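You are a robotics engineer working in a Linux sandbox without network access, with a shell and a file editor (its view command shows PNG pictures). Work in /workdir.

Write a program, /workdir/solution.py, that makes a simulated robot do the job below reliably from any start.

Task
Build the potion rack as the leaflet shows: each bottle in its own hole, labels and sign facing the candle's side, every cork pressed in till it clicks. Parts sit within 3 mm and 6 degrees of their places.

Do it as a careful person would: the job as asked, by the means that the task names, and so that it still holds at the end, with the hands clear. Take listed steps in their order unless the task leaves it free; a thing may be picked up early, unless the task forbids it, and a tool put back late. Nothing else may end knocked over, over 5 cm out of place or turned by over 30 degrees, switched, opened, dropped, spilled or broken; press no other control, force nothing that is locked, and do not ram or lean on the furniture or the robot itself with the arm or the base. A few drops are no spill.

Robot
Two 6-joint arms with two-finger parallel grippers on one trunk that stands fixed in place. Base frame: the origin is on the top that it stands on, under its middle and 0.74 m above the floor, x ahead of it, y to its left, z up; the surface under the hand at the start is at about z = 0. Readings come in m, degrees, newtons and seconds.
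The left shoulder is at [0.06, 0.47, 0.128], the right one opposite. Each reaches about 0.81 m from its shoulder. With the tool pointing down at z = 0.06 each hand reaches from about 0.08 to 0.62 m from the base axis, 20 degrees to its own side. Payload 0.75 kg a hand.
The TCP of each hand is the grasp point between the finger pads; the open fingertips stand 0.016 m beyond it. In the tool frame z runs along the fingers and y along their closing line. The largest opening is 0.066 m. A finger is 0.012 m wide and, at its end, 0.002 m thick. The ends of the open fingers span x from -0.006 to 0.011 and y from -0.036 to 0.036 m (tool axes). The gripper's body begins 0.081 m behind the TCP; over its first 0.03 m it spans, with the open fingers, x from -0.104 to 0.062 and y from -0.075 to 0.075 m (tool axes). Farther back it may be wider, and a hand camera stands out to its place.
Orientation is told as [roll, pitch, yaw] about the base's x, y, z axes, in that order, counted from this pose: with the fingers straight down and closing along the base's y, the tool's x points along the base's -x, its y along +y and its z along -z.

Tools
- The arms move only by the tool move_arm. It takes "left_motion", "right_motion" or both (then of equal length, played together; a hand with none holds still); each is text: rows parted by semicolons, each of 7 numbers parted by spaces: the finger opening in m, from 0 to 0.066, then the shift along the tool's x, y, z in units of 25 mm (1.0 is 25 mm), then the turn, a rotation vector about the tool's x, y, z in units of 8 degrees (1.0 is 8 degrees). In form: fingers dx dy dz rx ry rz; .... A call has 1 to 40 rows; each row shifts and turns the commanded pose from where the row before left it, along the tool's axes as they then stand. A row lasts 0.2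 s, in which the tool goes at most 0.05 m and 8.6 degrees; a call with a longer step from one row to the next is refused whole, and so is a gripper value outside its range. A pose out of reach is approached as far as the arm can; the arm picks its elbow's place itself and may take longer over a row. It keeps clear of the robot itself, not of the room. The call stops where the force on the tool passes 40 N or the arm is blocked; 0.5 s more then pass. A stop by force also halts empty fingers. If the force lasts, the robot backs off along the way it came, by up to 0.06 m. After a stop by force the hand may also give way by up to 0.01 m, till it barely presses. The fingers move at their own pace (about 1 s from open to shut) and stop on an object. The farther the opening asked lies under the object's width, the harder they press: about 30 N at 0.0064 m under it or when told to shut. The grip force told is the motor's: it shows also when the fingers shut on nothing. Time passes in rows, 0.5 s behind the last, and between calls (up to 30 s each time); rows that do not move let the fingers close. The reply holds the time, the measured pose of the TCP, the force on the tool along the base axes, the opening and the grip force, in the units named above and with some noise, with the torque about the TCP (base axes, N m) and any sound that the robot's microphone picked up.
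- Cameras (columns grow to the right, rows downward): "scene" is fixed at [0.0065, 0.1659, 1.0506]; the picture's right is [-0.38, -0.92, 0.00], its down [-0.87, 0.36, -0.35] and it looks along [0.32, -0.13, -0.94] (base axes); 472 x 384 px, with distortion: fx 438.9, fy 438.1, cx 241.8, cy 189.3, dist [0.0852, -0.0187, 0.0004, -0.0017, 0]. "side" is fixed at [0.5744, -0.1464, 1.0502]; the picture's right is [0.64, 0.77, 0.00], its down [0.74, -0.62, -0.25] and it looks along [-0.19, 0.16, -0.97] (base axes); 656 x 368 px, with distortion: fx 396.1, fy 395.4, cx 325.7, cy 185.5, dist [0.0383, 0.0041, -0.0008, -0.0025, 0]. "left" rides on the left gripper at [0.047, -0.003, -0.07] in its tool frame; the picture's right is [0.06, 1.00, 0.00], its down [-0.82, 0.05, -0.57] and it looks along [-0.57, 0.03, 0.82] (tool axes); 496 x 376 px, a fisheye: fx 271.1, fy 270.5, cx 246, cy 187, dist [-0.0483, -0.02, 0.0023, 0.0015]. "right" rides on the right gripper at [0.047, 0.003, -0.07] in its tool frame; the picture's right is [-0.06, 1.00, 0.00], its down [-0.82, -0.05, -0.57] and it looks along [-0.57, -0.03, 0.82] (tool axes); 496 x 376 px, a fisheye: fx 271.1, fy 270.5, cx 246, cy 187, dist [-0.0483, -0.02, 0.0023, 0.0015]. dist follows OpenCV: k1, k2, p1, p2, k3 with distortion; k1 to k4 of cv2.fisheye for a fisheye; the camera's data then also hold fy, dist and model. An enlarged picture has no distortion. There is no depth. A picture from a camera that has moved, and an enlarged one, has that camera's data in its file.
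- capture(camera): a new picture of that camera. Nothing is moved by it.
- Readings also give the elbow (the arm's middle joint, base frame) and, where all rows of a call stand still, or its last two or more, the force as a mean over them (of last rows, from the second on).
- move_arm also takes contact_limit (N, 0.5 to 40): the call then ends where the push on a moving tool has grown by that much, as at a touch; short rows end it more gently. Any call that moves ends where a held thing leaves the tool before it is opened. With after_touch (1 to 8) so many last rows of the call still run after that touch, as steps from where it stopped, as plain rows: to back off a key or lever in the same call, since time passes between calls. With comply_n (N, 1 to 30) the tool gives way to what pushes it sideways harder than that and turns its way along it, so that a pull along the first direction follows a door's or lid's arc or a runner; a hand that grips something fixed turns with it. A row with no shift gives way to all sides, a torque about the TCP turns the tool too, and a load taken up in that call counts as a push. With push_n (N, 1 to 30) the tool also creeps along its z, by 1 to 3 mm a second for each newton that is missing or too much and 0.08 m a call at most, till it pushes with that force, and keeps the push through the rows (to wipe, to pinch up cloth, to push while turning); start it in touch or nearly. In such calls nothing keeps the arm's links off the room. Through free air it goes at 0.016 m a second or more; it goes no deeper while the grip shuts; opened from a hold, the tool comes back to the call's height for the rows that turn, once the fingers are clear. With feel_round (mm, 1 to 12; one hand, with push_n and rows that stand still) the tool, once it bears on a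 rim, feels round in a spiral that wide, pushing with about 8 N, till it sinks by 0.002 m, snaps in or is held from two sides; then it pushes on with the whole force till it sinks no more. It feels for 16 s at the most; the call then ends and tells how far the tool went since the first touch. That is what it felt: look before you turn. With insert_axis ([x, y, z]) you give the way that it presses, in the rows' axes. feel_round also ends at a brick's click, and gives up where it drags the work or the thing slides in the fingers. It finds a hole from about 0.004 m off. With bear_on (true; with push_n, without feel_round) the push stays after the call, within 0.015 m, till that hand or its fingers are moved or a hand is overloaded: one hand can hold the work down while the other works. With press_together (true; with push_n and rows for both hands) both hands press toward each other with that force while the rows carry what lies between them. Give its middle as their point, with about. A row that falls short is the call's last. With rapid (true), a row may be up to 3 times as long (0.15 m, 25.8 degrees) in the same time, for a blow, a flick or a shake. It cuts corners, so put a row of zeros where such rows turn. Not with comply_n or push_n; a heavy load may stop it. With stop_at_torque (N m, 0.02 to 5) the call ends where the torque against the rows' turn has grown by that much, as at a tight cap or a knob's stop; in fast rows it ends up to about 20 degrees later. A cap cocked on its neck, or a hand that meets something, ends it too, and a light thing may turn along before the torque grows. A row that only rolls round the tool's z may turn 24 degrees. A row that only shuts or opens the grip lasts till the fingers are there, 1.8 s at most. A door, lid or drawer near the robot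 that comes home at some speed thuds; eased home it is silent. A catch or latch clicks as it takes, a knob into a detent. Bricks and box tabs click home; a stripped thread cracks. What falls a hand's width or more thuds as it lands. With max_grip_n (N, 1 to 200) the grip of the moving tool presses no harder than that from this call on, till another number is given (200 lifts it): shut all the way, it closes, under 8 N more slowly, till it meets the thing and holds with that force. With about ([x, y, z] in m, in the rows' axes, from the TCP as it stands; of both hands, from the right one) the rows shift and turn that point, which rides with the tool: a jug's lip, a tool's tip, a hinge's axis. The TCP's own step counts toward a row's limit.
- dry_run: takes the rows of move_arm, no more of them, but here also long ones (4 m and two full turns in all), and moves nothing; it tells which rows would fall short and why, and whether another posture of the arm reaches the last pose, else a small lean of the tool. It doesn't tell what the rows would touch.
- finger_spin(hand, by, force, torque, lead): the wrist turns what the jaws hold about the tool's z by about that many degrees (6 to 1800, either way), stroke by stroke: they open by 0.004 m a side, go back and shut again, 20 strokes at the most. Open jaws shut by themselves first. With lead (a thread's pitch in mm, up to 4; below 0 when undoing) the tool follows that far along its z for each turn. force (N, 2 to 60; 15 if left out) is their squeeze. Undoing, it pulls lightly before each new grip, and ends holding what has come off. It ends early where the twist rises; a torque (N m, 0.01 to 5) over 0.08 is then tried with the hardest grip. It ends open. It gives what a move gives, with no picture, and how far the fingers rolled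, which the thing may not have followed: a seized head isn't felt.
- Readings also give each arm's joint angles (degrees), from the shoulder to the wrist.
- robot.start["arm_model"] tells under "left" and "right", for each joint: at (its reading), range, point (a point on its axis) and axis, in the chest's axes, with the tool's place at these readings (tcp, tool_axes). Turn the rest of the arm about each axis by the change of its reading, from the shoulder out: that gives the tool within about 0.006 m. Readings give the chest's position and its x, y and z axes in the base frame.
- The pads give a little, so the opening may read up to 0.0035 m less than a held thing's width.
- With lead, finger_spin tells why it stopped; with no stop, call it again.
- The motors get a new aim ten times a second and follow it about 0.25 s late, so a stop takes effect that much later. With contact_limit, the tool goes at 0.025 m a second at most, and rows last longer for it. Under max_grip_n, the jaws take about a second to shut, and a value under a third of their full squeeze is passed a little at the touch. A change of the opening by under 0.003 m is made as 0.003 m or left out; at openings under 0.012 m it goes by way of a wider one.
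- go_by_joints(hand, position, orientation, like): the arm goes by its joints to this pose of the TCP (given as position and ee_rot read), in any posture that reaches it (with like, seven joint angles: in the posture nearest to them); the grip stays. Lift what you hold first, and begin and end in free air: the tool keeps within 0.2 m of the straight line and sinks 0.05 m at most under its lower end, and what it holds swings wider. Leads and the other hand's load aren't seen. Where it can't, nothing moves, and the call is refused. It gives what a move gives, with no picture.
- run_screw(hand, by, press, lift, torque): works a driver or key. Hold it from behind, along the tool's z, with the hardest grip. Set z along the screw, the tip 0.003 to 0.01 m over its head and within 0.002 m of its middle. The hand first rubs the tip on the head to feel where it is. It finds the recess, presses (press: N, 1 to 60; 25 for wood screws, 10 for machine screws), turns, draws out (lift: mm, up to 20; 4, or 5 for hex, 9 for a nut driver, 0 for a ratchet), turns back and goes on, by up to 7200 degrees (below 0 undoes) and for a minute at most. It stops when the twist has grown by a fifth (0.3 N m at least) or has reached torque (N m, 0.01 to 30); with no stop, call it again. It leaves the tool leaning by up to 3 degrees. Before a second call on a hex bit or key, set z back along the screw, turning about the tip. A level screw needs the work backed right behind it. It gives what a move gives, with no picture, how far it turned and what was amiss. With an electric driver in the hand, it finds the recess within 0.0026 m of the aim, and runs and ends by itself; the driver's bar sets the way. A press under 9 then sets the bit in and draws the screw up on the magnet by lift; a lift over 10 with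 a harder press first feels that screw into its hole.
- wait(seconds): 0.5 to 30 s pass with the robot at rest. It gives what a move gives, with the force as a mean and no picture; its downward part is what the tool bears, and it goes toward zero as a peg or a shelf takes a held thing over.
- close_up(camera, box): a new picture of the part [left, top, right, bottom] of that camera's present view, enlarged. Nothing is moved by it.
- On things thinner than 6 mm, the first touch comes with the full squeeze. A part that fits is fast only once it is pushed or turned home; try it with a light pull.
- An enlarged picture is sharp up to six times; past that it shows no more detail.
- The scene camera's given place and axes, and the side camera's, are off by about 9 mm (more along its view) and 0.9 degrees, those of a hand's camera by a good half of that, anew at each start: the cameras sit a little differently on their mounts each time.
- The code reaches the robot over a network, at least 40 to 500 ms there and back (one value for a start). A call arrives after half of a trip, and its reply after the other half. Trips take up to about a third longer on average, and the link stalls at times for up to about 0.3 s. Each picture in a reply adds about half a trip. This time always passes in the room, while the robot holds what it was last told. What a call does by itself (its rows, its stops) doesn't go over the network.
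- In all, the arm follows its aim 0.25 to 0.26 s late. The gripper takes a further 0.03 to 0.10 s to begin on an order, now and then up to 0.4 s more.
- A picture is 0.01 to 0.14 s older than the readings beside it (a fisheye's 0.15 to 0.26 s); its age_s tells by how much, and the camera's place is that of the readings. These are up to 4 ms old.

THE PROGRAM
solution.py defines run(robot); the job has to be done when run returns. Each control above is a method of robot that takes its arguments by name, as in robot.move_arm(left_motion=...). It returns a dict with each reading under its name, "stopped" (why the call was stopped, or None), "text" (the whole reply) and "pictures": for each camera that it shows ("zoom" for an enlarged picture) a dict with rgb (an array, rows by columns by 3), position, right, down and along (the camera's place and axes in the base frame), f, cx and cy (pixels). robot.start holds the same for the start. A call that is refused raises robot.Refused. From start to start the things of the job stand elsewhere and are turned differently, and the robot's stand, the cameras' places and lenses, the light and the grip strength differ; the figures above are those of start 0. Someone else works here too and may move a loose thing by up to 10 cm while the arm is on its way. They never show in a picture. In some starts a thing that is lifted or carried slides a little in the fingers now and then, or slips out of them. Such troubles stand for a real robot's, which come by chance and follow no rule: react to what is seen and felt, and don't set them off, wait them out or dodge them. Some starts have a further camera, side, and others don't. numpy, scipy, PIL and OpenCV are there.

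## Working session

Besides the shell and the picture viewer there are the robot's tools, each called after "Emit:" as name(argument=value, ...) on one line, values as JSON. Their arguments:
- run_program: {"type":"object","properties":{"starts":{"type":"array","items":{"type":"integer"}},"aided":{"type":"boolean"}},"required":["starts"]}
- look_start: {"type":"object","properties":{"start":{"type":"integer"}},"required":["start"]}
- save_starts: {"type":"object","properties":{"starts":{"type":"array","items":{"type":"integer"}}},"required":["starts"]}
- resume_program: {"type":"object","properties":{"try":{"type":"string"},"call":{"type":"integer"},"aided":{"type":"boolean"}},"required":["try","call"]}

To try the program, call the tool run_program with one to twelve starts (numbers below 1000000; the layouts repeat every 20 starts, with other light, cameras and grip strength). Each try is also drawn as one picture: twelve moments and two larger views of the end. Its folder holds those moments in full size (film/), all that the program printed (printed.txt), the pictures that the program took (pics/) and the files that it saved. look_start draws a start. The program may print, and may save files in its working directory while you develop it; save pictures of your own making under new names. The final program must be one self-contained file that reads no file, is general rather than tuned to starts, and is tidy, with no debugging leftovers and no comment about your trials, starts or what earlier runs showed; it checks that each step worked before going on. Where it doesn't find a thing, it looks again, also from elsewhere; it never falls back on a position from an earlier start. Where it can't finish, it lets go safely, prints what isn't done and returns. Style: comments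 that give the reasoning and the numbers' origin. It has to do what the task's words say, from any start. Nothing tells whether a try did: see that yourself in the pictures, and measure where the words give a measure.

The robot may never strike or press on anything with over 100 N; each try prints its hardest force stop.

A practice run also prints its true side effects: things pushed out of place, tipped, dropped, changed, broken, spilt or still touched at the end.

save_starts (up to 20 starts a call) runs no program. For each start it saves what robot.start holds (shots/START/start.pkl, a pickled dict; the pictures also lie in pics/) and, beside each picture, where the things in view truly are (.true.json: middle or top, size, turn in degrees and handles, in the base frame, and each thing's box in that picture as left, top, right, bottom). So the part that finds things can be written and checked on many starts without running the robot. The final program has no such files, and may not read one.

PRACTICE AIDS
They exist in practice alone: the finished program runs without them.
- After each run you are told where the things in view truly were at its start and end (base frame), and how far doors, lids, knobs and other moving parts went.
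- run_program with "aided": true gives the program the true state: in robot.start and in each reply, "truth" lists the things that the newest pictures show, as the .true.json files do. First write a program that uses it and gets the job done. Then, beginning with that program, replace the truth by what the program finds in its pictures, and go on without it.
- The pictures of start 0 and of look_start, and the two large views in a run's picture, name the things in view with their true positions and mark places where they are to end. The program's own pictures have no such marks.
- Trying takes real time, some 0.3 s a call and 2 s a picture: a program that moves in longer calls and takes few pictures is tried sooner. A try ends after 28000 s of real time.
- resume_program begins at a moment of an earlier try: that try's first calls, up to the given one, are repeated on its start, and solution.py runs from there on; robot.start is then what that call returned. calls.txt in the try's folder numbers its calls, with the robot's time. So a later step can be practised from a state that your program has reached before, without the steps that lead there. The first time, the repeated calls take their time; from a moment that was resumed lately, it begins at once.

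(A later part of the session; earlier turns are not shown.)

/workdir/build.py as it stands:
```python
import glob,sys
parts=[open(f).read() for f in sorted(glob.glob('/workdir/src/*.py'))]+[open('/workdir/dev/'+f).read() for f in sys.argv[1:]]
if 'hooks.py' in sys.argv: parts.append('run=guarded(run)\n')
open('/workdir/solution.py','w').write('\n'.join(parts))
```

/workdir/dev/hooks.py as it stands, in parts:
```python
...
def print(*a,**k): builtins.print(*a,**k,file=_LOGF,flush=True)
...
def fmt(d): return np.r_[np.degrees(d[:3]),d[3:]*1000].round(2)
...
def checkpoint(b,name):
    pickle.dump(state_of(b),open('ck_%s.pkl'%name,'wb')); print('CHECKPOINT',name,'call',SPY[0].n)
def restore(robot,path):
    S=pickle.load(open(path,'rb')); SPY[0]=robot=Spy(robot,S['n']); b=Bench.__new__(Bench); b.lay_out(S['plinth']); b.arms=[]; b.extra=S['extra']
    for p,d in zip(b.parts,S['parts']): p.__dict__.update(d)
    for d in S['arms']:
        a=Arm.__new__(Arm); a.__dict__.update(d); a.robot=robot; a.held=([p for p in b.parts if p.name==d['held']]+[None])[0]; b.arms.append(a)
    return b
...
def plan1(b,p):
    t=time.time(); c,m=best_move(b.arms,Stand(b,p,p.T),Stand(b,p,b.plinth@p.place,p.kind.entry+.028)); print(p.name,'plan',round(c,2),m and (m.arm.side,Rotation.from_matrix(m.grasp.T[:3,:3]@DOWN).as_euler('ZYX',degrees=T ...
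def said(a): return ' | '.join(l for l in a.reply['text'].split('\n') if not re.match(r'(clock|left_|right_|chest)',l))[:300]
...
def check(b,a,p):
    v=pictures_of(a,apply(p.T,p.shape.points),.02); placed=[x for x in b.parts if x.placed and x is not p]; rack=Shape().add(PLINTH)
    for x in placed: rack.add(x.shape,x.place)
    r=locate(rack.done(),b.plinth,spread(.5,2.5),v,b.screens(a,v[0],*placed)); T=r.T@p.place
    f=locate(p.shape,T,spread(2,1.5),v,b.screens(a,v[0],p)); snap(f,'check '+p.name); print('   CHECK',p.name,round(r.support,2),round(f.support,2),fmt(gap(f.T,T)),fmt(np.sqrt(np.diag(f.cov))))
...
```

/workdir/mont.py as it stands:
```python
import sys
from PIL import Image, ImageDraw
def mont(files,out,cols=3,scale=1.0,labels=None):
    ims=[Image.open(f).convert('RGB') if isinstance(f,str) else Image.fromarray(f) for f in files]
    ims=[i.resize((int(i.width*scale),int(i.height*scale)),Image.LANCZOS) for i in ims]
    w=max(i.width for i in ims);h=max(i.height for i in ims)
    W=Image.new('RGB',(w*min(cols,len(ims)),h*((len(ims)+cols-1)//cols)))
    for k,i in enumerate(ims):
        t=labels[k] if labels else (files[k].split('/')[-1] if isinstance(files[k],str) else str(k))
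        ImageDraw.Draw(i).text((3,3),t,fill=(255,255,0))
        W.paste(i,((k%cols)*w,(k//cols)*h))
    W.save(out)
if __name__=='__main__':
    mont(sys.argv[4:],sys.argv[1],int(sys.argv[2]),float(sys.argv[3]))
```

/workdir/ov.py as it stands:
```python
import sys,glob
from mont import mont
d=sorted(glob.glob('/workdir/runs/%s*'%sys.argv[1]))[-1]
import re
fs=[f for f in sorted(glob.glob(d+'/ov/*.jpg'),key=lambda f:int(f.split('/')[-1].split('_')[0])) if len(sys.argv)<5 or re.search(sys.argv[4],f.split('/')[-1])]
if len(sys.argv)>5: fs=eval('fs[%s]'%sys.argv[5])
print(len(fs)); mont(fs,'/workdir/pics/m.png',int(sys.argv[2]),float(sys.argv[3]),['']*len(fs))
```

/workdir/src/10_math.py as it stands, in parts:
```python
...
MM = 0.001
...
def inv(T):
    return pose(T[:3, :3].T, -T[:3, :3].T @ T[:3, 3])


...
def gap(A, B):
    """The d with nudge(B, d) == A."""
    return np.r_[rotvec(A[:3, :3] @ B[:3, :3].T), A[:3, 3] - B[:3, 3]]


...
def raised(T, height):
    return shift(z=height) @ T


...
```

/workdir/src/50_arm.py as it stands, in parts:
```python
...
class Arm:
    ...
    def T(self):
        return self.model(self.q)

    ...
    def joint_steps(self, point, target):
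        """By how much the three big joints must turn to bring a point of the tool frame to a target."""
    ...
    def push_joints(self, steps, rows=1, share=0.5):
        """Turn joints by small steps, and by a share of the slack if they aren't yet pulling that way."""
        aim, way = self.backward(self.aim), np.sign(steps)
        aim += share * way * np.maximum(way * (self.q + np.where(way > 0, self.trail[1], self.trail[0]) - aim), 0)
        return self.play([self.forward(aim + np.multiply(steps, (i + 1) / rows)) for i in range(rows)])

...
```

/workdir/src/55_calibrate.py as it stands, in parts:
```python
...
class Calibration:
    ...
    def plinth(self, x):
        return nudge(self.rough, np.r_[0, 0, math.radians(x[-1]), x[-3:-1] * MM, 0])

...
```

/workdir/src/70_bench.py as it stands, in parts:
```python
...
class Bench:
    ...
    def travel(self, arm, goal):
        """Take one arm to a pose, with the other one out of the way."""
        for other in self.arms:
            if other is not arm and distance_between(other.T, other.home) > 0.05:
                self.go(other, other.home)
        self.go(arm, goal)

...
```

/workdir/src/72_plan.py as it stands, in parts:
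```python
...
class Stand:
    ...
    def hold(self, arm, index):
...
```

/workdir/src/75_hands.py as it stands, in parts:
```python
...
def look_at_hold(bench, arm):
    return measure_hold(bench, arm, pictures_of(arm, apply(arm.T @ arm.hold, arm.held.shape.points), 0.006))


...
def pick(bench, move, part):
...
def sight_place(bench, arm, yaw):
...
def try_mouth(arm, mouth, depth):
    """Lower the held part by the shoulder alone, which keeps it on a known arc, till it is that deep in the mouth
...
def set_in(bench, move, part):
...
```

```bash
cd /workdir && cut -c1-170 runs/040_start0/log.txt | grep -v "^  File\|^    [a-z ~]*\^" | head -90; tail -5 runs/040_start0/calls.txt | cut -c1-300
```

```text
right end plan 0.0 ('right', array([0., 0., 0.]), 0.022, 0.022) 0.01
   pre right end 0.76 0.72 123 [ 0.01 -0.56 -0.36 -0.44 -0.13  1.22]
   at grasp [-0.17  0.06 -0.31  1.28 -0.78 -0.21] 6 [-0.18  0.06 -0.21  0.49  0.01 -0.81]
   hold right end 0.87 [-0.03  0.44 -0.18 -0.42  0.27  0.75]
   hold right end 0.93 [-0.15  0.11  0.12  0.05  0.23  0.23]
   rack 0.99 [ 0.05  0.03 -0.01  0.05  0.11 -0.22] [0.39 0.45 0.18 0.31 0.13 0.78]
      try 11 True [0.7 0.7 2.6] [1.  1.  2.7] [ 0.9  1.  -0.9] [ 1.   0.8 -1.8] [ 1.   1.1 -2.1] [ 0.8  1.5 -2.3] [ 0.7  1.1 -8.7] [-1.  -0.4  4.5]
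   hold right end 0.86 [ 0.6   0.04  0.12  0.06 -0.83 -0.03]
   in [-1.09  0.6  -0.17  0.18  0.   -8.85]
   down [-0.1  -0.2  -0.2   0.68  0.58  0.42] [3.7 3.7 6.7]
   down 2 [ 0.11 -0.2  -0.19  0.67  0.66  0.4 ] [4.3 5.2 5.7]
   CHECK right end 0.98 0.87 [ 0.03 -0.28 -0.27  0.17  0.23 -0.24] [0.09 0.23 0.33 0.18 0.19 0.79]
CHECKPOINT right_end call 166
left end plan 0.05 ('left', array([0., 0., 0.]), 0.022, 0.022) 0.01
   pre left end 0.78 0.74 126 [ 0.05 -0.45  0.12 -0.15 -0.09  1.45]
   at grasp [-0.24  0.15 -0.12 -1.2  -2.59 -2.52] 9 [-0.21 -0.35  0.28 -0.5   0.4   0.95]
   hold left end 0.8 [ 0.41  0.42  0.11 -0.15 -0.65  0.96]
   hold left end 0.92 [-0.14  0.34 -0.06  0.58  0.19  5.12]
   rack 0.99 [-0.02 -0.    0.02  0.77  0.32  0.4 ] [0.4  0.49 0.19 1.05 0.35 2.26]
      try 2 False [0.4 0.  1.9] [1.3 0.7 0.7] [ 1.2  0.9 -0.1] [ 1.2  0.5 -0.2] [ 1.4  0.4 -0.2] [-3.8  3.6  9. ]
      try 13 True [ 0.2 -0.5  3.1] [-1.1  0.7 -1. ] [-1.4  0.6 -1.6] [-1.5  1.2 -7.5] [-1.1  2.6  1.6]
   hold left end 0.79 [ 0.38  0.05 -0.12 -0.26 -0.51  0.36]
   in [ 0.23  0.56  0.31 -1.45  0.01 -8.09]
   down [-0.07  0.32  0.12 -0.77 -0.98 -0.28] [ 3.4 -4.4  6.9]
   down 2 [-0.26  0.1  -0.08 -0.45 -1.04 -0.29] [ 3.  -5.2  6.8]
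   CHECK left end 0.99 0.82 [ 0.16 -0.12  0.34  0.17 -0.16  0.1 ] [0.07 0.23 0.24 0.17 0.14 0.86]
CHECKPOINT left_end call 216
shelf plan 1.21 ('right', array([180.,   0.,   0.]), 0.031, 0.031) 0.02
   pre shelf 0.63 0.62 390 [-0.05 -0.13  0.02 -0.53  0.22 -0.36]
   at grasp [-0.29 -0.24  0.11  0.53 -0.63 -1.62] 2 [-0.19 -0.25  0.01 -0.35  0.28 -0.54]
   hold shelf 0.96 [-0.06 -0.03  0.13  0.4   0.14 -0.35]
   hold shelf 0.95 [-0.01 -0.   -0.04  0.03 -0.01  0.02]
   rack 0.98 [ 0.01 -0.02  0.19 -0.1   0.62 -0.3 ] [0.15 0.09 0.05 0.08 0.14 0.21]
   host right end 0.85 [0.08 0.57 0.02]
   host left end 0.86 [ 0.05 -0.33 -0.  ]
      try 0 True [-0.   0.2  1.3] [-0.2  0.1  0.5] [-0.1  0.1 -0.7] [-0.4 -0.5 -6.8] [-5.8 -8.7 -2.5]
   hold shelf 0.94 [-0.02  0.01 -0.01  0.01 -0.02  0.  ]
   in [-0.66  0.47  0.08 -0.84  0.04 -7.  ]
   down [-0.14  0.06  0.05  0.18  0.26  0.26] [0.6 2.4 5.8]
   down 0 [-0.14  0.06  0.05  0.18  0.26  0.26] [0.6 2.4 5.8]
   CHECK shelf 0.59 0.92 [-0.15 -0.23  0.07  0.1   0.62 -0.6 ] [0.06 0.19 0.02 0.03 0.06 0.05]
CHECKPOINT shelf call 242
green bottle plan 0.29 ('left', array([90., 10.,  0.]), 0.046, 0.046) 0.01
   pre green bottle 0.89 0.82 228 [-0.11 -0.65  0.51 -0.69  0.71  0.09]
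   at grasp [ 0.18  0.77 -0.11 -2.23 -0.31 -3.2 ] 13 [ 0.23 -0.08 -0.09 -0.73  0.62 -0.71]
   hold green bottle 0.9 [ 0.27 -0.07  0.14  2.5  -0.41 -0.2 ]
   hold green bottle 0.85 [ 0.02 -0.26 -0.03  0.18  0.03 -0.48]
   rack 0.88 [ 0.13 -0.09  0.27 -0.06  1.71 -0.26] [0.32 0.15 0.3  0.32 0.25 0.4 ]
   host shelf 1.0 [0.06 0.04 0.01]
      try 3 True [ 0.4 -0.   1.4] [ 1.7 -1.1  0.5] [ 0.7  0.  -4.3] [ 0.7  0.2 -6.8] [-3.   3.8  0.1]
   hold green bottle 0.83 [ 0.02  0.54 -0.14  0.44 -0.    0.19]
   in [-0.29  0.36  0.32 -0.75  1.22 -7.32]
   down [-0.23  0.    0.11  0.14 -0.72  0.59] [ 1.6 -0.2  6.7]
   down 0 [-0.23  0.    0.11  0.14 -0.72  0.59] [ 1.6 -0.2  6.7]
   CHECK green bottle 0.71 0.92 [-0.37 -0.84 -0.03  0.08  0.25  0.27] [0.09 0.24 0.25 0.24 0.08 0.23]
CHECKPOINT green_bottle call 277
purple bottle plan 2.05 ('right', array([90.,  0.,  0.]), 0.046, 0.046) 0.02
   pre purple bottle 0.85 0.75 206 [ 0.14  0.26  0.7  -0.41  0.8   0.16]
   at grasp [ 0.15 -0.27 -0.12  0.61  0.06  0.51] 0 [ 0.15 -0.27 -0.12  0.61  0.06  0.51]
   hold purple bottle 0.82 [ 0.15  0.02  0.03 -0.5  -0.03  0.25]
   hold purple bottle 0.81 [-0.08  0.   -0.04  0.18  0.09 -0.31]
   rack 0.97 [-0.04 -0.34 -0.08 -0.7   1.76 -0.44] [0.4  0.26 0.19 0.16 0.29 0.65]
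   host shelf 0.97 [-0.11 -0.01  0.11]
      try 20 True [ 0.2 -0.2  1. ] [-0.4 -0.7 -1. ] [-0.8 -1.2 -1. ] [-0.9 -1.1 -4.2] [-0.6 -0.9 -6.2] [-1.1 -3.3 -1.2]
   hold purple bottle 0.76 [ 0.27 -0.35  0.2  -0.54 -0.32  0.2 ]
   in [-0.2  -0.11 -0.34 -0.72 -0.29 -6.38]
   down [-0.29 -0.03 -0.41  0.3  -0.6   0.06] [0.6 2.  6.1]
   down 0 [-0.29 -0.03 -0.41  0.3  -0.6   0.06] [0.6 2.  6.1]
   CHECK purple bottle 0.88 0.84 [ 0.32  0.19 -0.36  0.29 -0.32  0.07] [0.26 0.22 0.3  0.21 0.3  0.24]
CHECKPOINT purple_bottle call 318
red bottle plan 2.19 ('left', array([-90., -20.,   0.]), 0.046, 0.046) 0.03
   pre red bottle 0.87 0.8 206 [-0.11 -0.34  0.09  0.02  1.05 -0.48]
   at grasp [-0.31 -0.36 -0.04  1.68 -0.8   0.26] 5 [-0.18 -0.31 -0.36 -0.93  0.62 -0.75]
   hold red bottle 0.82 [ 0.14  0.21  0.36  2.15 -0.09 -0.83]
   hold red bottle 0.82 [-0.31 -0.43 -0.42  0.19  0.11 -0.77]
   rack 0.8 [ 0.42 -0.24  0.42 -0.74 -0.73 -0.42] [0.16 0.09 0.08 0.09 0.27 0.36]
   host shelf 0.92 [-0.36  0.43  0.49]
      try 3 False [-0.1 -0.3  2. ] [-0.7 -0.6  0.2] [-0.6 -1.4  0.4] [-0.8 -1.4  0.4] [-1.8  4.   5.8]
      try 14 True [ 0.4 -0.5  2.6] [ 0.5 -0.6  2.3] [0.3 0.  0.6] [ 0.2  0.  -0.3] [ 0.4  1.  -7.2] [-4.2  8.2 -2.2]
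   hold red bottle 0.8 [-0.2  -0.35  0.12 -0.46  0.28  0.26]
   in [ 0.77  0.51  0.01 -0.49 -1.3  -7.2 ]
   down [ 0.04  0.15 -0.22  0.99 -0.35  0.19] [ 5.  -7.6  4.5]
   down 3 [-0.44 -0.17 -0.2   0.81 -0.45  0.08] [ 2.  -1.9  2.6]
   CHECK red bottle 0.78 0.82 [-0.41 -0.36 -0.09 -0.18 -0.23 -0.  ] [0.33 0.21 0.34 0.21 0.43 0.21]
CHECKPOINT red_bottle call 368
blue bottle plan 0.26 ('right', array([-90.,  10.,   0.]), 0.046, 0.046) 0.02
   pre blue bottle 0.89 0.83 231 [ 0.25 -0.29  0.51 -0.42 -0.21  0.19]
   at grasp [ 0.22 -0.17 -0.24  0.24 -0.5   1.84] 1 [ 0.22 -0.17 -0.24 -0.06 -0.2   0.24]
   hold blue bottle 0.87 [-0.17 -0.25 -0.03 -0.02  0.3  -0.25]
   [378] STOP stopped in row 8 (right hand): the held thing left the tool; the commanded pose is now the measured one
374 677.6 s move_arm
375 679.2 s move_arm
376 681.0 s move_arm
377 681.2 s close_up
378 684.0 s move_arm
```

View /workdir/runs/040_start0/film.png

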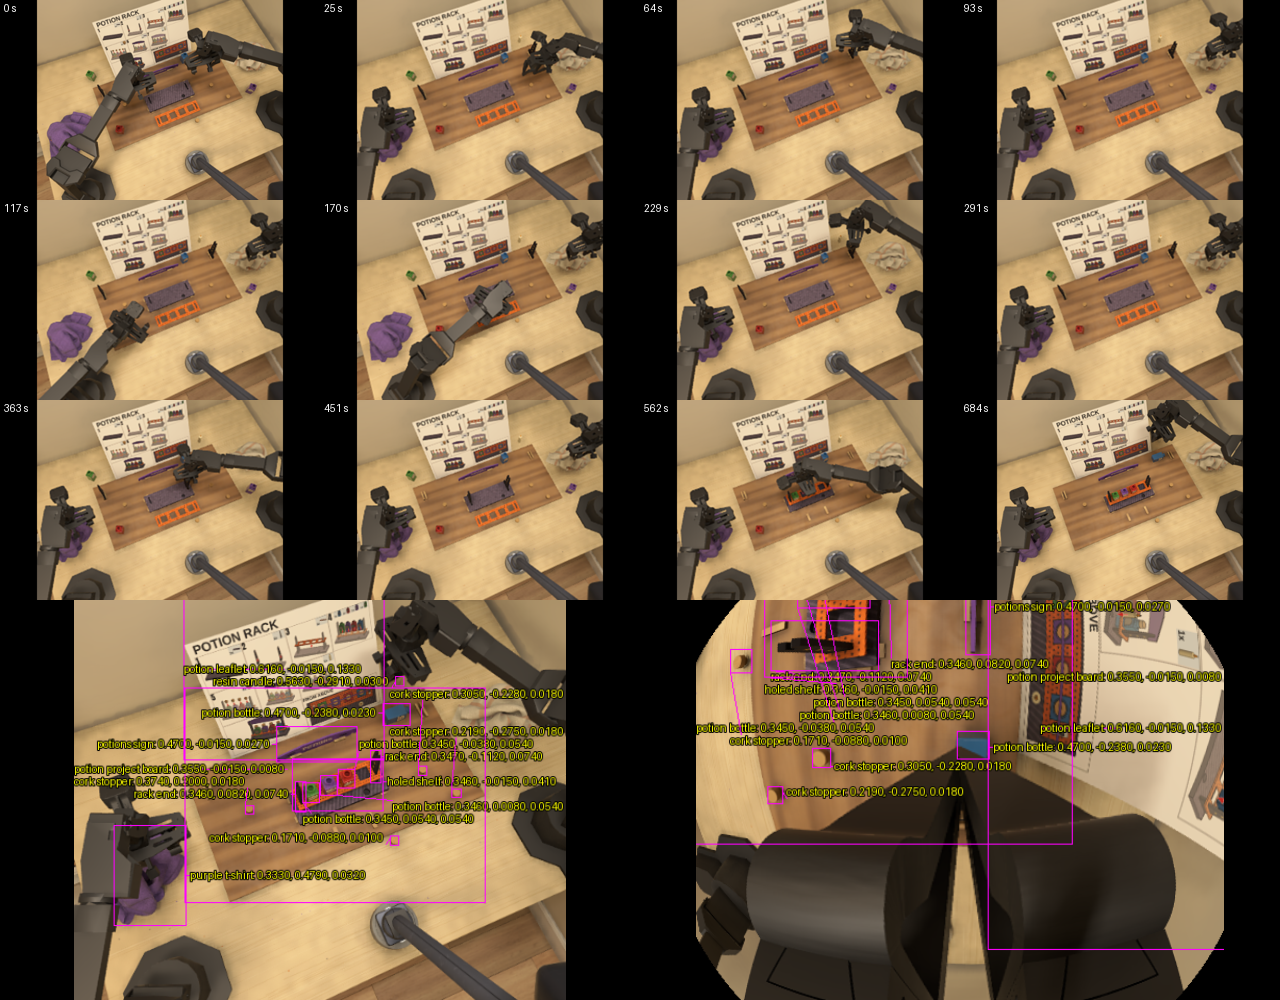

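```bash
cd /workdir && cat > dev/e6.py <<'E'
def run(robot):
    b=restore(robot,'/workdir/runs/040_start0/ck_red_bottle.pkl')
    ck=b.parts[7:11]
    for p in ck: print(p.T[:3,3])
    k=np.argmax([p.T[1,3] for p in ck]); ck[0].T,ck[k].T=ck[k].T,ck[0].T
    p=ck[0]; m=plan1(b,p); pick(b,m,p)
    arm=m.arm; yaw=inv(b.plinth@p.place)@m.end.T
    b.travel(arm, raised(m.end.T, p.kind.entry + 0.028) @ inv(arm.hold))
    goal=sight_place(b,arm,yaw); b.extra=goal; checkpoint(b,'cork1h')
    mouth=raised(goal,p.kind.entry); print(try_mouth(arm,mouth,4.5*MM)); look_at_hold(b,arm); checkpoint(b,'cork1m')
    lever=np.linalg.norm(arm.joint_steps(arm.hold[:3,3],mouth[:3,3])[1][:,1])
    for i in range(12):
        s=arm.push_joints([0,-3*MM/lever,0,0,0,0],2); print(i,fmt(gap(arm.T@arm.hold,goal)),arm.force,arm.opening,said(arm))
        if i%3==2: look_at_hold(b,arm)
        if s or 'click' in arm.reply['text']: break
    look_at_hold(b,arm); print(fmt(gap(arm.T@arm.hold,goal)))
E
python3 build.py hooks.py e6.py
```

```text
(no output)
```

Emit:
resume_program(try="040_start0", call=368)

```text
start 0: the program ran to its end; ended at 660 s after 2 calls; force stops 0; side effects: none; picture: runs/041_start0/film.png
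truly, at the start (base frame, m): rack end middle [0.46, 0.275, 0.069], turned -90.0 degrees; rack end middle [0.46, -0.305, 0.069], turned -90.0 degrees; holed shelf middle [0.237, -0.015, 0.018], turned -90.0 degrees; potion bottle middle [0.574, 0.299, 0.033], turned -45.0 degrees; potion bottle middle [0.211, -0.394, 0.033], turned -139.0 degrees; potion bottle middle [0.264, 0.26, 0.041], turned 153.0 degrees; potion bottle middle [0.486, -0.163, 0.041], turned -86.0 degrees; potions sign middle [0.47, -0.015, 0.027], turned -90.0 degrees; resin candle middle [0.563, -0.291, 0.03], turned 22.0 degrees; cork stopper middle [0.171, -0.088, 0.01], turned 13.0 degrees; cork stopper middle [0.219, -0.275, 0.018], turned 14.0 degrees; cork stopper middle [0.374, 0.2, 0.018], turned 121.0 degrees; cork stopper middle [0.305, -0.228, 0.018], turned 58.0 degrees; potion rack plinth middle [0.335, -0.015, 0.015], turned -90.0 degrees; potion project board middle [0.355, -0.015, 0.008], turned -90.0 degrees; potion leaflet middle [0.616, -0.015, 0.133], turned -90.0 degrees
truly, at the end (base frame, m): rack end middle [0.347, 0.082, 0.074], turned -90.0 degrees; rack end middle [0.347, -0.112, 0.074], turned -90.0 degrees; holed shelf middle [0.346, -0.015, 0.041], turned -90.0 degrees; potion bottle middle [0.346, 0.055, 0.054], turned -90.0 degrees; potion bottle middle [0.346, 0.008, 0.054], turned -90.0 degrees; potion bottle middle [0.31, 0.223, 0.023], turned 25.0 degrees; potion bottle middle [0.486, -0.163, 0.041], turned -86.0 degrees; potions sign middle [0.47, -0.015, 0.027], turned -90.0 degrees; resin candle middle [0.563, -0.291, 0.03], turned 22.0 degrees; cork stopper middle [0.171, -0.088, 0.01], turned 13.0 degrees; cork stopper middle [0.219, -0.275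, 0.018], turned 14.0 degrees; cork stopper middle [0.374, 0.2, 0.018], turned 121.0 degrees; cork stopper middle [0.305, -0.228, 0.018], turned 58.0 degrees; cotton napkin middle [0.354, -0.488, 0.023], its own corners [[0.36, -0.498, 0.001], [0.314, -0.585, 0.001], [0.379, -0.514, 0.001], [0.401, -0.366, 0.001]], 21% lying open; purple t-shirt middle [0.333, 0.479, 0.032], its own corners (two of the hem, then the upper outer ends) [[0.254, 0.475, 0.001], [0.326, 0.483, 0.001], [0.382, 0.381, 0.001], [0.278, 0.556, 0.001]], the middle of its top edge [0.417, 0.457, 0.005], 20% lying open; potion rack plinth middle [0.335, -0.015, 0.015], turned -90.0 degrees
CRASH Failure('out of reach') [('run', 1780), ('pick', 1596), ('travel', 1144), ('go', 1149)]
```

```bash
cd /workdir && cut -c1-260 runs/041_start0/log.txt; python3 ov.py 041 4 .6
```

```text
[0.372 0.198 0.005]
[ 0.166 -0.089 -0.001]
[ 0.299 -0.229  0.006]
[ 0.213 -0.276  0.005]
cork of the green bottle plan 0.2 ('left', array([ 0., 10.,  0.]), 0.035, 0.035) 0.03
Traceback (most recent call last):
  File "solution.py", line 1770, in run
    try: f(robot)
         ~^^^^^^^
  File "solution.py", line 1780, in run
    p=ck[0]; m=plan1(b,p); pick(b,m,p)
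                           ~~~~^^^^^^^
  File "solution.py", line 1596, in pick
    bench.travel(arm, part.T @ grasp.T @ shift(z=-back))
    ~~~~~~~~~~~~^^^^^^^^^^^^^^^^^^^^^^^^^^^^^^^^^^^^^^^^
  File "solution.py", line 1144, in travel
    self.go(arm, goal)
    ~~~~~~~^^^^^^^^^^^
  File "solution.py", line 1149, in go
    raise Failure(stopped)
<run_path>.Failure: out of reach

CRASH Failure('out of reach') [('run', 1780), ('pick', 1596), ('travel', 1144), ('go', 1149)]
0Traceback (most recent call last):
  File "/workdir/ov.py", line 7, in <module>
    print(len(fs)); mont(fs,'/workdir/pics/m.png',int(sys.argv[2]),float(sys.argv[3]),['']*len(fs))
                    ~~~~^^^^^^^^^^^^^^^^^^^^^^^^^^^^^^^^^^^^^^^^^^^^^^^^^^^^^^^^^^^^^^^^^^^^^^^^^^^
  File "/workdir/mont.py", line 6, in mont
    w=max(i.width for i in ims);h=max(i.height for i in ims)
ValueError: max() iterable argument is empty
```

View /workdir/pics/m.png

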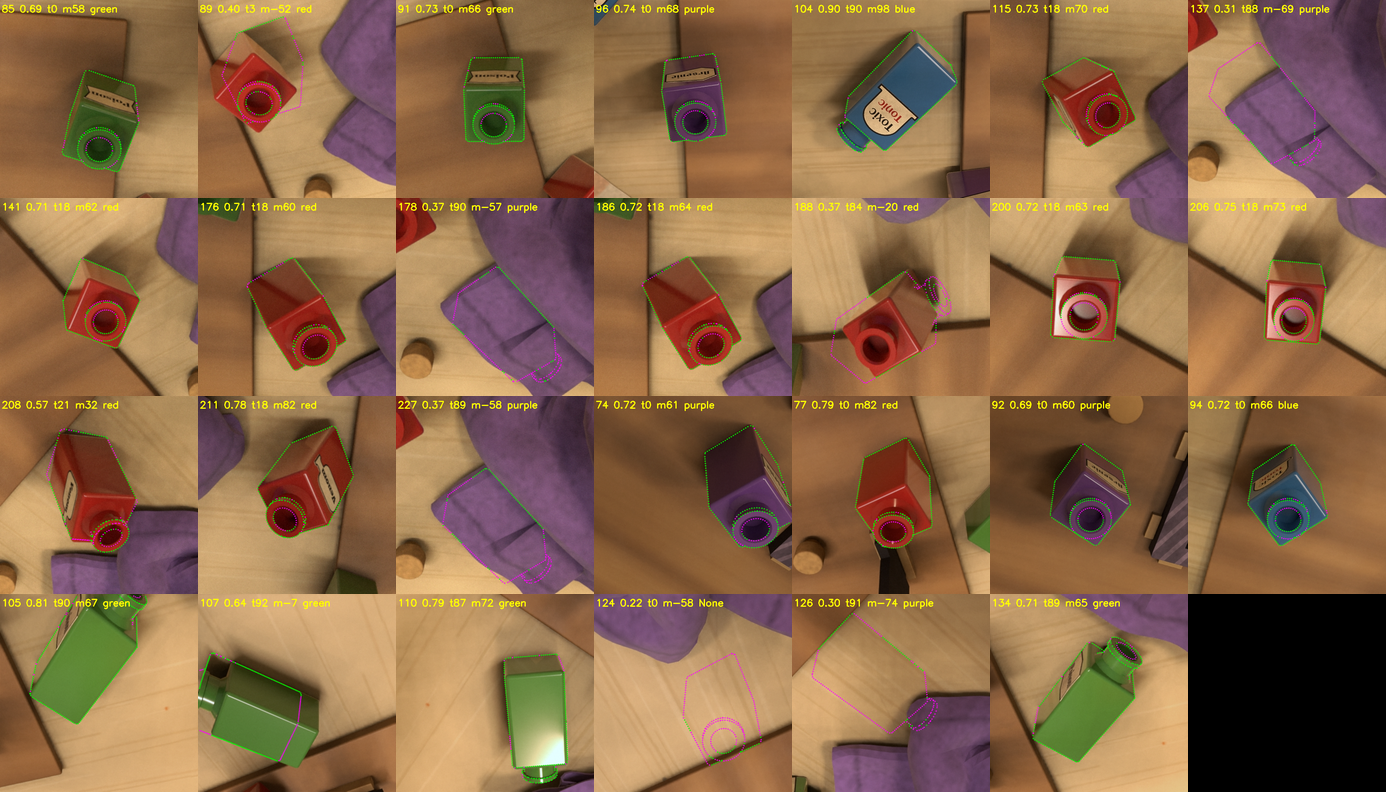

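```bash
cd /workdir && python3 - <<'E'
s=open('dev/e6.py').read()
s=s.replace("""    b=restore(robot,'/workdir/runs/040_start0/ck_red_bottle.pkl')
""","""    b=restore(robot,'/workdir/runs/039_start16/ck_found.pkl')
    for p in b.parts[:4]:
        m=plan1(b,p); pick(b,m,p); set_in(b,m,p); check(b,m.arm,p); checkpoint(b,p.name.replace(' ','_'))
""").replace("np.argmax([p.T[1,3] for p in ck])","np.argmax([p.T[1,3]*p.T[2,2] for p in ck])")
open('dev/e6.py','w').write(s)
E
python3 build.py hooks.py e6.py
```

```text
(no output)
```

Emit:
resume_program(try="039_start16", call=134)

```text
start 16: the program ran to its end; ended at 650 s after 192 calls; force stops 0; side effects: po end0 is still touched; picture: runs/042_start16/film.png
truly, at the start (base frame, m): rack end middle [0.46, 0.275, 0.069], turned -90.0 degrees; rack end middle [0.46, -0.305, 0.069], turned -90.0 degrees; holed shelf middle [0.237, -0.015, 0.018], turned -90.0 degrees; potion bottle middle [0.283, 0.253, 0.041], turned 16.0 degrees; potion bottle middle [0.418, -0.256, 0.041], turned -20.0 degrees; potion bottle middle [0.541, 0.271, 0.033], turned 88.0 degrees; potion bottle middle [0.246, -0.391, 0.033], turned -10.0 degrees; potions sign middle [0.47, -0.015, 0.027], turned -90.0 degrees; resin candle middle [0.285, -0.205, 0.038], turned 3.0 degrees; cork stopper middle [0.351, 0.354, 0.01], turned -100.0 degrees; cork stopper middle [0.197, -0.332, 0.018], turned -117.0 degrees; cork stopper middle [0.452, 0.241, 0.018], turned 100.0 degrees; cork stopper middle [0.497, -0.382, 0.01], turned 94.0 degrees; potion rack plinth middle [0.335, -0.015, 0.015], turned -90.0 degrees; potion project board middle [0.355, -0.015, 0.008], turned -90.0 degrees; potion leaflet middle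 [0.616, -0.015, 0.133], turned -90.0 degrees
truly, at the end (base frame, m): rack end middle [0.349, 0.085, 0.111], turned -92.0 degrees; rack end middle [0.346, -0.116, 0.074], turned -90.0 degrees; holed shelf middle [0.237, -0.015, 0.018], turned -90.0 degrees; potion bottle middle [0.283, 0.253, 0.041], turned 16.0 degrees; potion bottle middle [0.418, -0.256, 0.041], turned -20.0 degrees; potion bottle middle [0.541, 0.271, 0.033], turned 88.0 degrees; potion bottle middle [0.246, -0.391, 0.033], turned -10.0 degrees; potions sign middle [0.47, -0.015, 0.027], turned -90.0 degrees; resin candle middle [0.285, -0.205, 0.038], turned 3.0 degrees; cork stopper middle [0.351, 0.354, 0.01], turned -100.0 degrees; cork stopper middle [0.197, -0.332, 0.018], turned -117.0 degrees; cork stopper middle [0.452, 0.241, 0.018], turned 100.0 degrees; cork stopper middle [0.497, -0.382, 0.01], turned 94.0 degrees; potion rack plinth middle [0.335, -0.013, 0.017], turned -90.0 degrees; potion project board middle [0.355, -0.015, 0.008], turned -90.0 degrees; cotton napkin middle [0.354, -0.488, 0.023], its own corners [[0.36, -0.498, 0.001], [0.314, -0.585, 0.001], [0.379, -0.514, 0.001], [0.401, -0.366, 0.001]], 21% lying open
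CRASH Failure('the left end does not go in') [('run', 1770), ('run', 1778), ('set_in', 1661), ('thread', 1655)]
```

```bash
cd /workdir && grep "try\|CHECK\|plan" runs/042_start16/log.txt | cut -c1-200 | head -20;  sed -n '/CHECKPOINT green/,$p' runs/042_start16/log.txt | cut -c1-260; python3 ov.py 042 4 .6 'cork|green' -10:
```

```text
right end plan 0.0 ('right', array([0., 0., 0.]), 0.022, 0.022) 0.01
      try 3 True [0.3 0.6 2.9] [-0.3 -0.1 -0.2] [-0.8 -0.3 -3. ] [-1.2 -1.1 -6.7] [0.1 0.1 3.3]
   CHECK right end 0.99 0.68 [ 0.01 -0.53  0.89  0.15  0.19  0.58] [0.09 0.26 0.28 0.19 0.18 0.9 ]
CHECKPOINT right_end call 156
left end plan 0.07 ('left', array([0., 0., 0.]), 0.022, 0.022) 0.01
      try 10 False [ 0.1 -0.   1.2] [ 0.7 -0.7  1.4] [ 0.7 -0.5 -0. ] [ 1.  -0.8 -0.2] [ 1.1 -0.6 -0.2] [-1.3  1.5  7.5]
      try 8 False [ 0.3 -0.2  2.9] [ 0.5 -0.7  1.9] [ 0.1 -0.3  0.2] [ 0.2 -0.6  0.2] [-1.7  1.3  6.7]
      try 0 False [ 0.4 -0.4  1.4] [0.5 0.7 0.1] [0.5 0.6 0.1] [0.6 0.7 0.1] [0.6 0.8 0.1] [ 0.7 -2.1 10.2]
      try 5 False [-0.1 -0.5  2.9] [ 0.2 -0.7  1.9] [ 0.2 -1.1 -0. ] [ 0.2 -1.2 -0. ] [ 0.3 -1.3 -0.1] [-1.1  1.7  6.8]
      try 3 False [ 0.4 -0.7  3. ] [ 0.6 -0.6  1.2] [ 0.5 -0.2  0.1] [ 0.6 -0.3 -0. ] [-2.5  4.   5.8]
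      try 11 False [ 0.7 -0.3  1.3] [0.3 0.3 0.6] [-0.1  0.5  0.2] [-0.6  0.4 -1.8] [-0.6  0.4 -2. ] [-0.7  0.2 -2.4] [-2.3  2.9  7.5]
      try 10 False [ 0.6 -0.7  2.5] [ 0.7 -1.   2.5] [ 0.8 -1.1  2.4] [-7.9  9.2  6.1]
      try 5 False [ 0.4 -0.2  3.2] [ 0.3 -0.1  3.1] [ 1.4 -1.2 11.4]
      try 4 False [ 0.7 -0.7  3. ] [ 0.7 -1.2  2.6] [ 0.6 -1.3  2.5] [-3.   2.8  5.4]
      try 5 False [ 0.5 -0.4  2.3] [-0.4  0.8 -0.5] [-0.4  1.1 -1.2] [-0.6  1.2 -1.5] [-1.9  1.2  6.8]
      try 5 False [ 0.3 -0.2  1.6] [-0.6  0.2  0.3] [-1.   0.8 -2.4] [-1.   0.8 -2.6] [0.3 1.  3.2]
      try 3 False [ 0.5 -0.7  2.7] [ 1.  -1.4  1.2] [ 1.2 -1.5  1.1] [-3.7  6.   3.3]
      try 14 False [ 0.2 -0.5  2.7] [-0.3 -0.4  2.5] [0.8 0.5 6.6]
      try 9 False [ 0.1 -0.3  2.8] [ 0.6 -1.4  2.6] [-3.9  5.6  7.2]
      try 6 False [ 0.5 -0.4  2.6] [-4.1  4.3  1.8]
0Traceback (most recent call last):
  File "/workdir/ov.py", line 7, in <module>
    print(len(fs)); mont(fs,'/workdir/pics/m.png',int(sys.argv[2]),float(sys.argv[3]),['']*len(fs))
                    ~~~~^^^^^^^^^^^^^^^^^^^^^^^^^^^^^^^^^^^^^^^^^^^^^^^^^^^^^^^^^^^^^^^^^^^^^^^^^^^
  File "/workdir/mont.py", line 6, in mont
    w=max(i.width for i in ims);h=max(i.height for i in ims)
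ValueError: max() iterable argument is empty
```

```bash
cd /workdir && sed -n '/^left end plan/,$p' runs/042_start16/log.txt | grep -v "try \|^  File" | cut -c1-130 | head -30; python3 ov.py 042 5 .55 'left_end' 0:15
```

```text
left end plan 0.07 ('left', array([0., 0., 0.]), 0.022, 0.022) 0.01
   pre left end 0.79 0.82 122 [ 0.13 -0.35 -0.06  0.13 -0.44  0.34]
   at grasp [ 0.32  0.11 -0.11 -0.47 -0.4  -0.97] 0 [ 0.32  0.11 -0.11 -0.47 -0.4  -0.97]
   hold left end 0.9 [-0.76  0.09 -1.83  0.21  1.3  -0.11]
   hold left end 0.86 [ 0.01  0.19 -0.36  0.07  0.01  0.1 ]
   rack 0.99 [ 0.06  0.01 -0.13 -0.45 -0.4  -0.26] [0.41 0.49 0.2  1.04 0.37 2.26]
   hold left end 0.87 [-0.2   0.14  0.16  0.06  0.33  0.02]
   rack 0.99 [ 0.06  0.   -0.15 -0.25 -0.54 -0.19] [0.41 0.49 0.2  1.06 0.34 2.25]
   hold left end 0.86 [ 0.36 -0.12 -0.6  -0.06 -0.4  -0.03]
   rack 1.0 [ 0.44 -0.08 -0.43  0.39  1.62  0.44] [0.4  0.49 0.2  1.05 0.4  2.25]
   hold left end 0.87 [-0.4  -0.08  0.63  0.1   0.42 -0.13]
   rack 0.99 [ 0.54 -0.05 -0.45 -0.64  0.99  2.8 ] [0.4  0.49 0.2  0.6  0.16 1.26]
   hold left end 0.9 [ 0.07  0.23 -0.22 -0.15  0.    0.23]
   rack 1.0 [ 0.46 -0.06 -0.65  0.95  1.85  0.7 ] [0.41 0.49 0.2  1.05 0.36 2.26]
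Traceback (most recent call last):
<run_path>.Failure: the left end does not go in

CRASH Failure('the left end does not go in') [('run', 1770), ('run', 1778), ('set_in', 1661), ('thread', 1655)]
12
```

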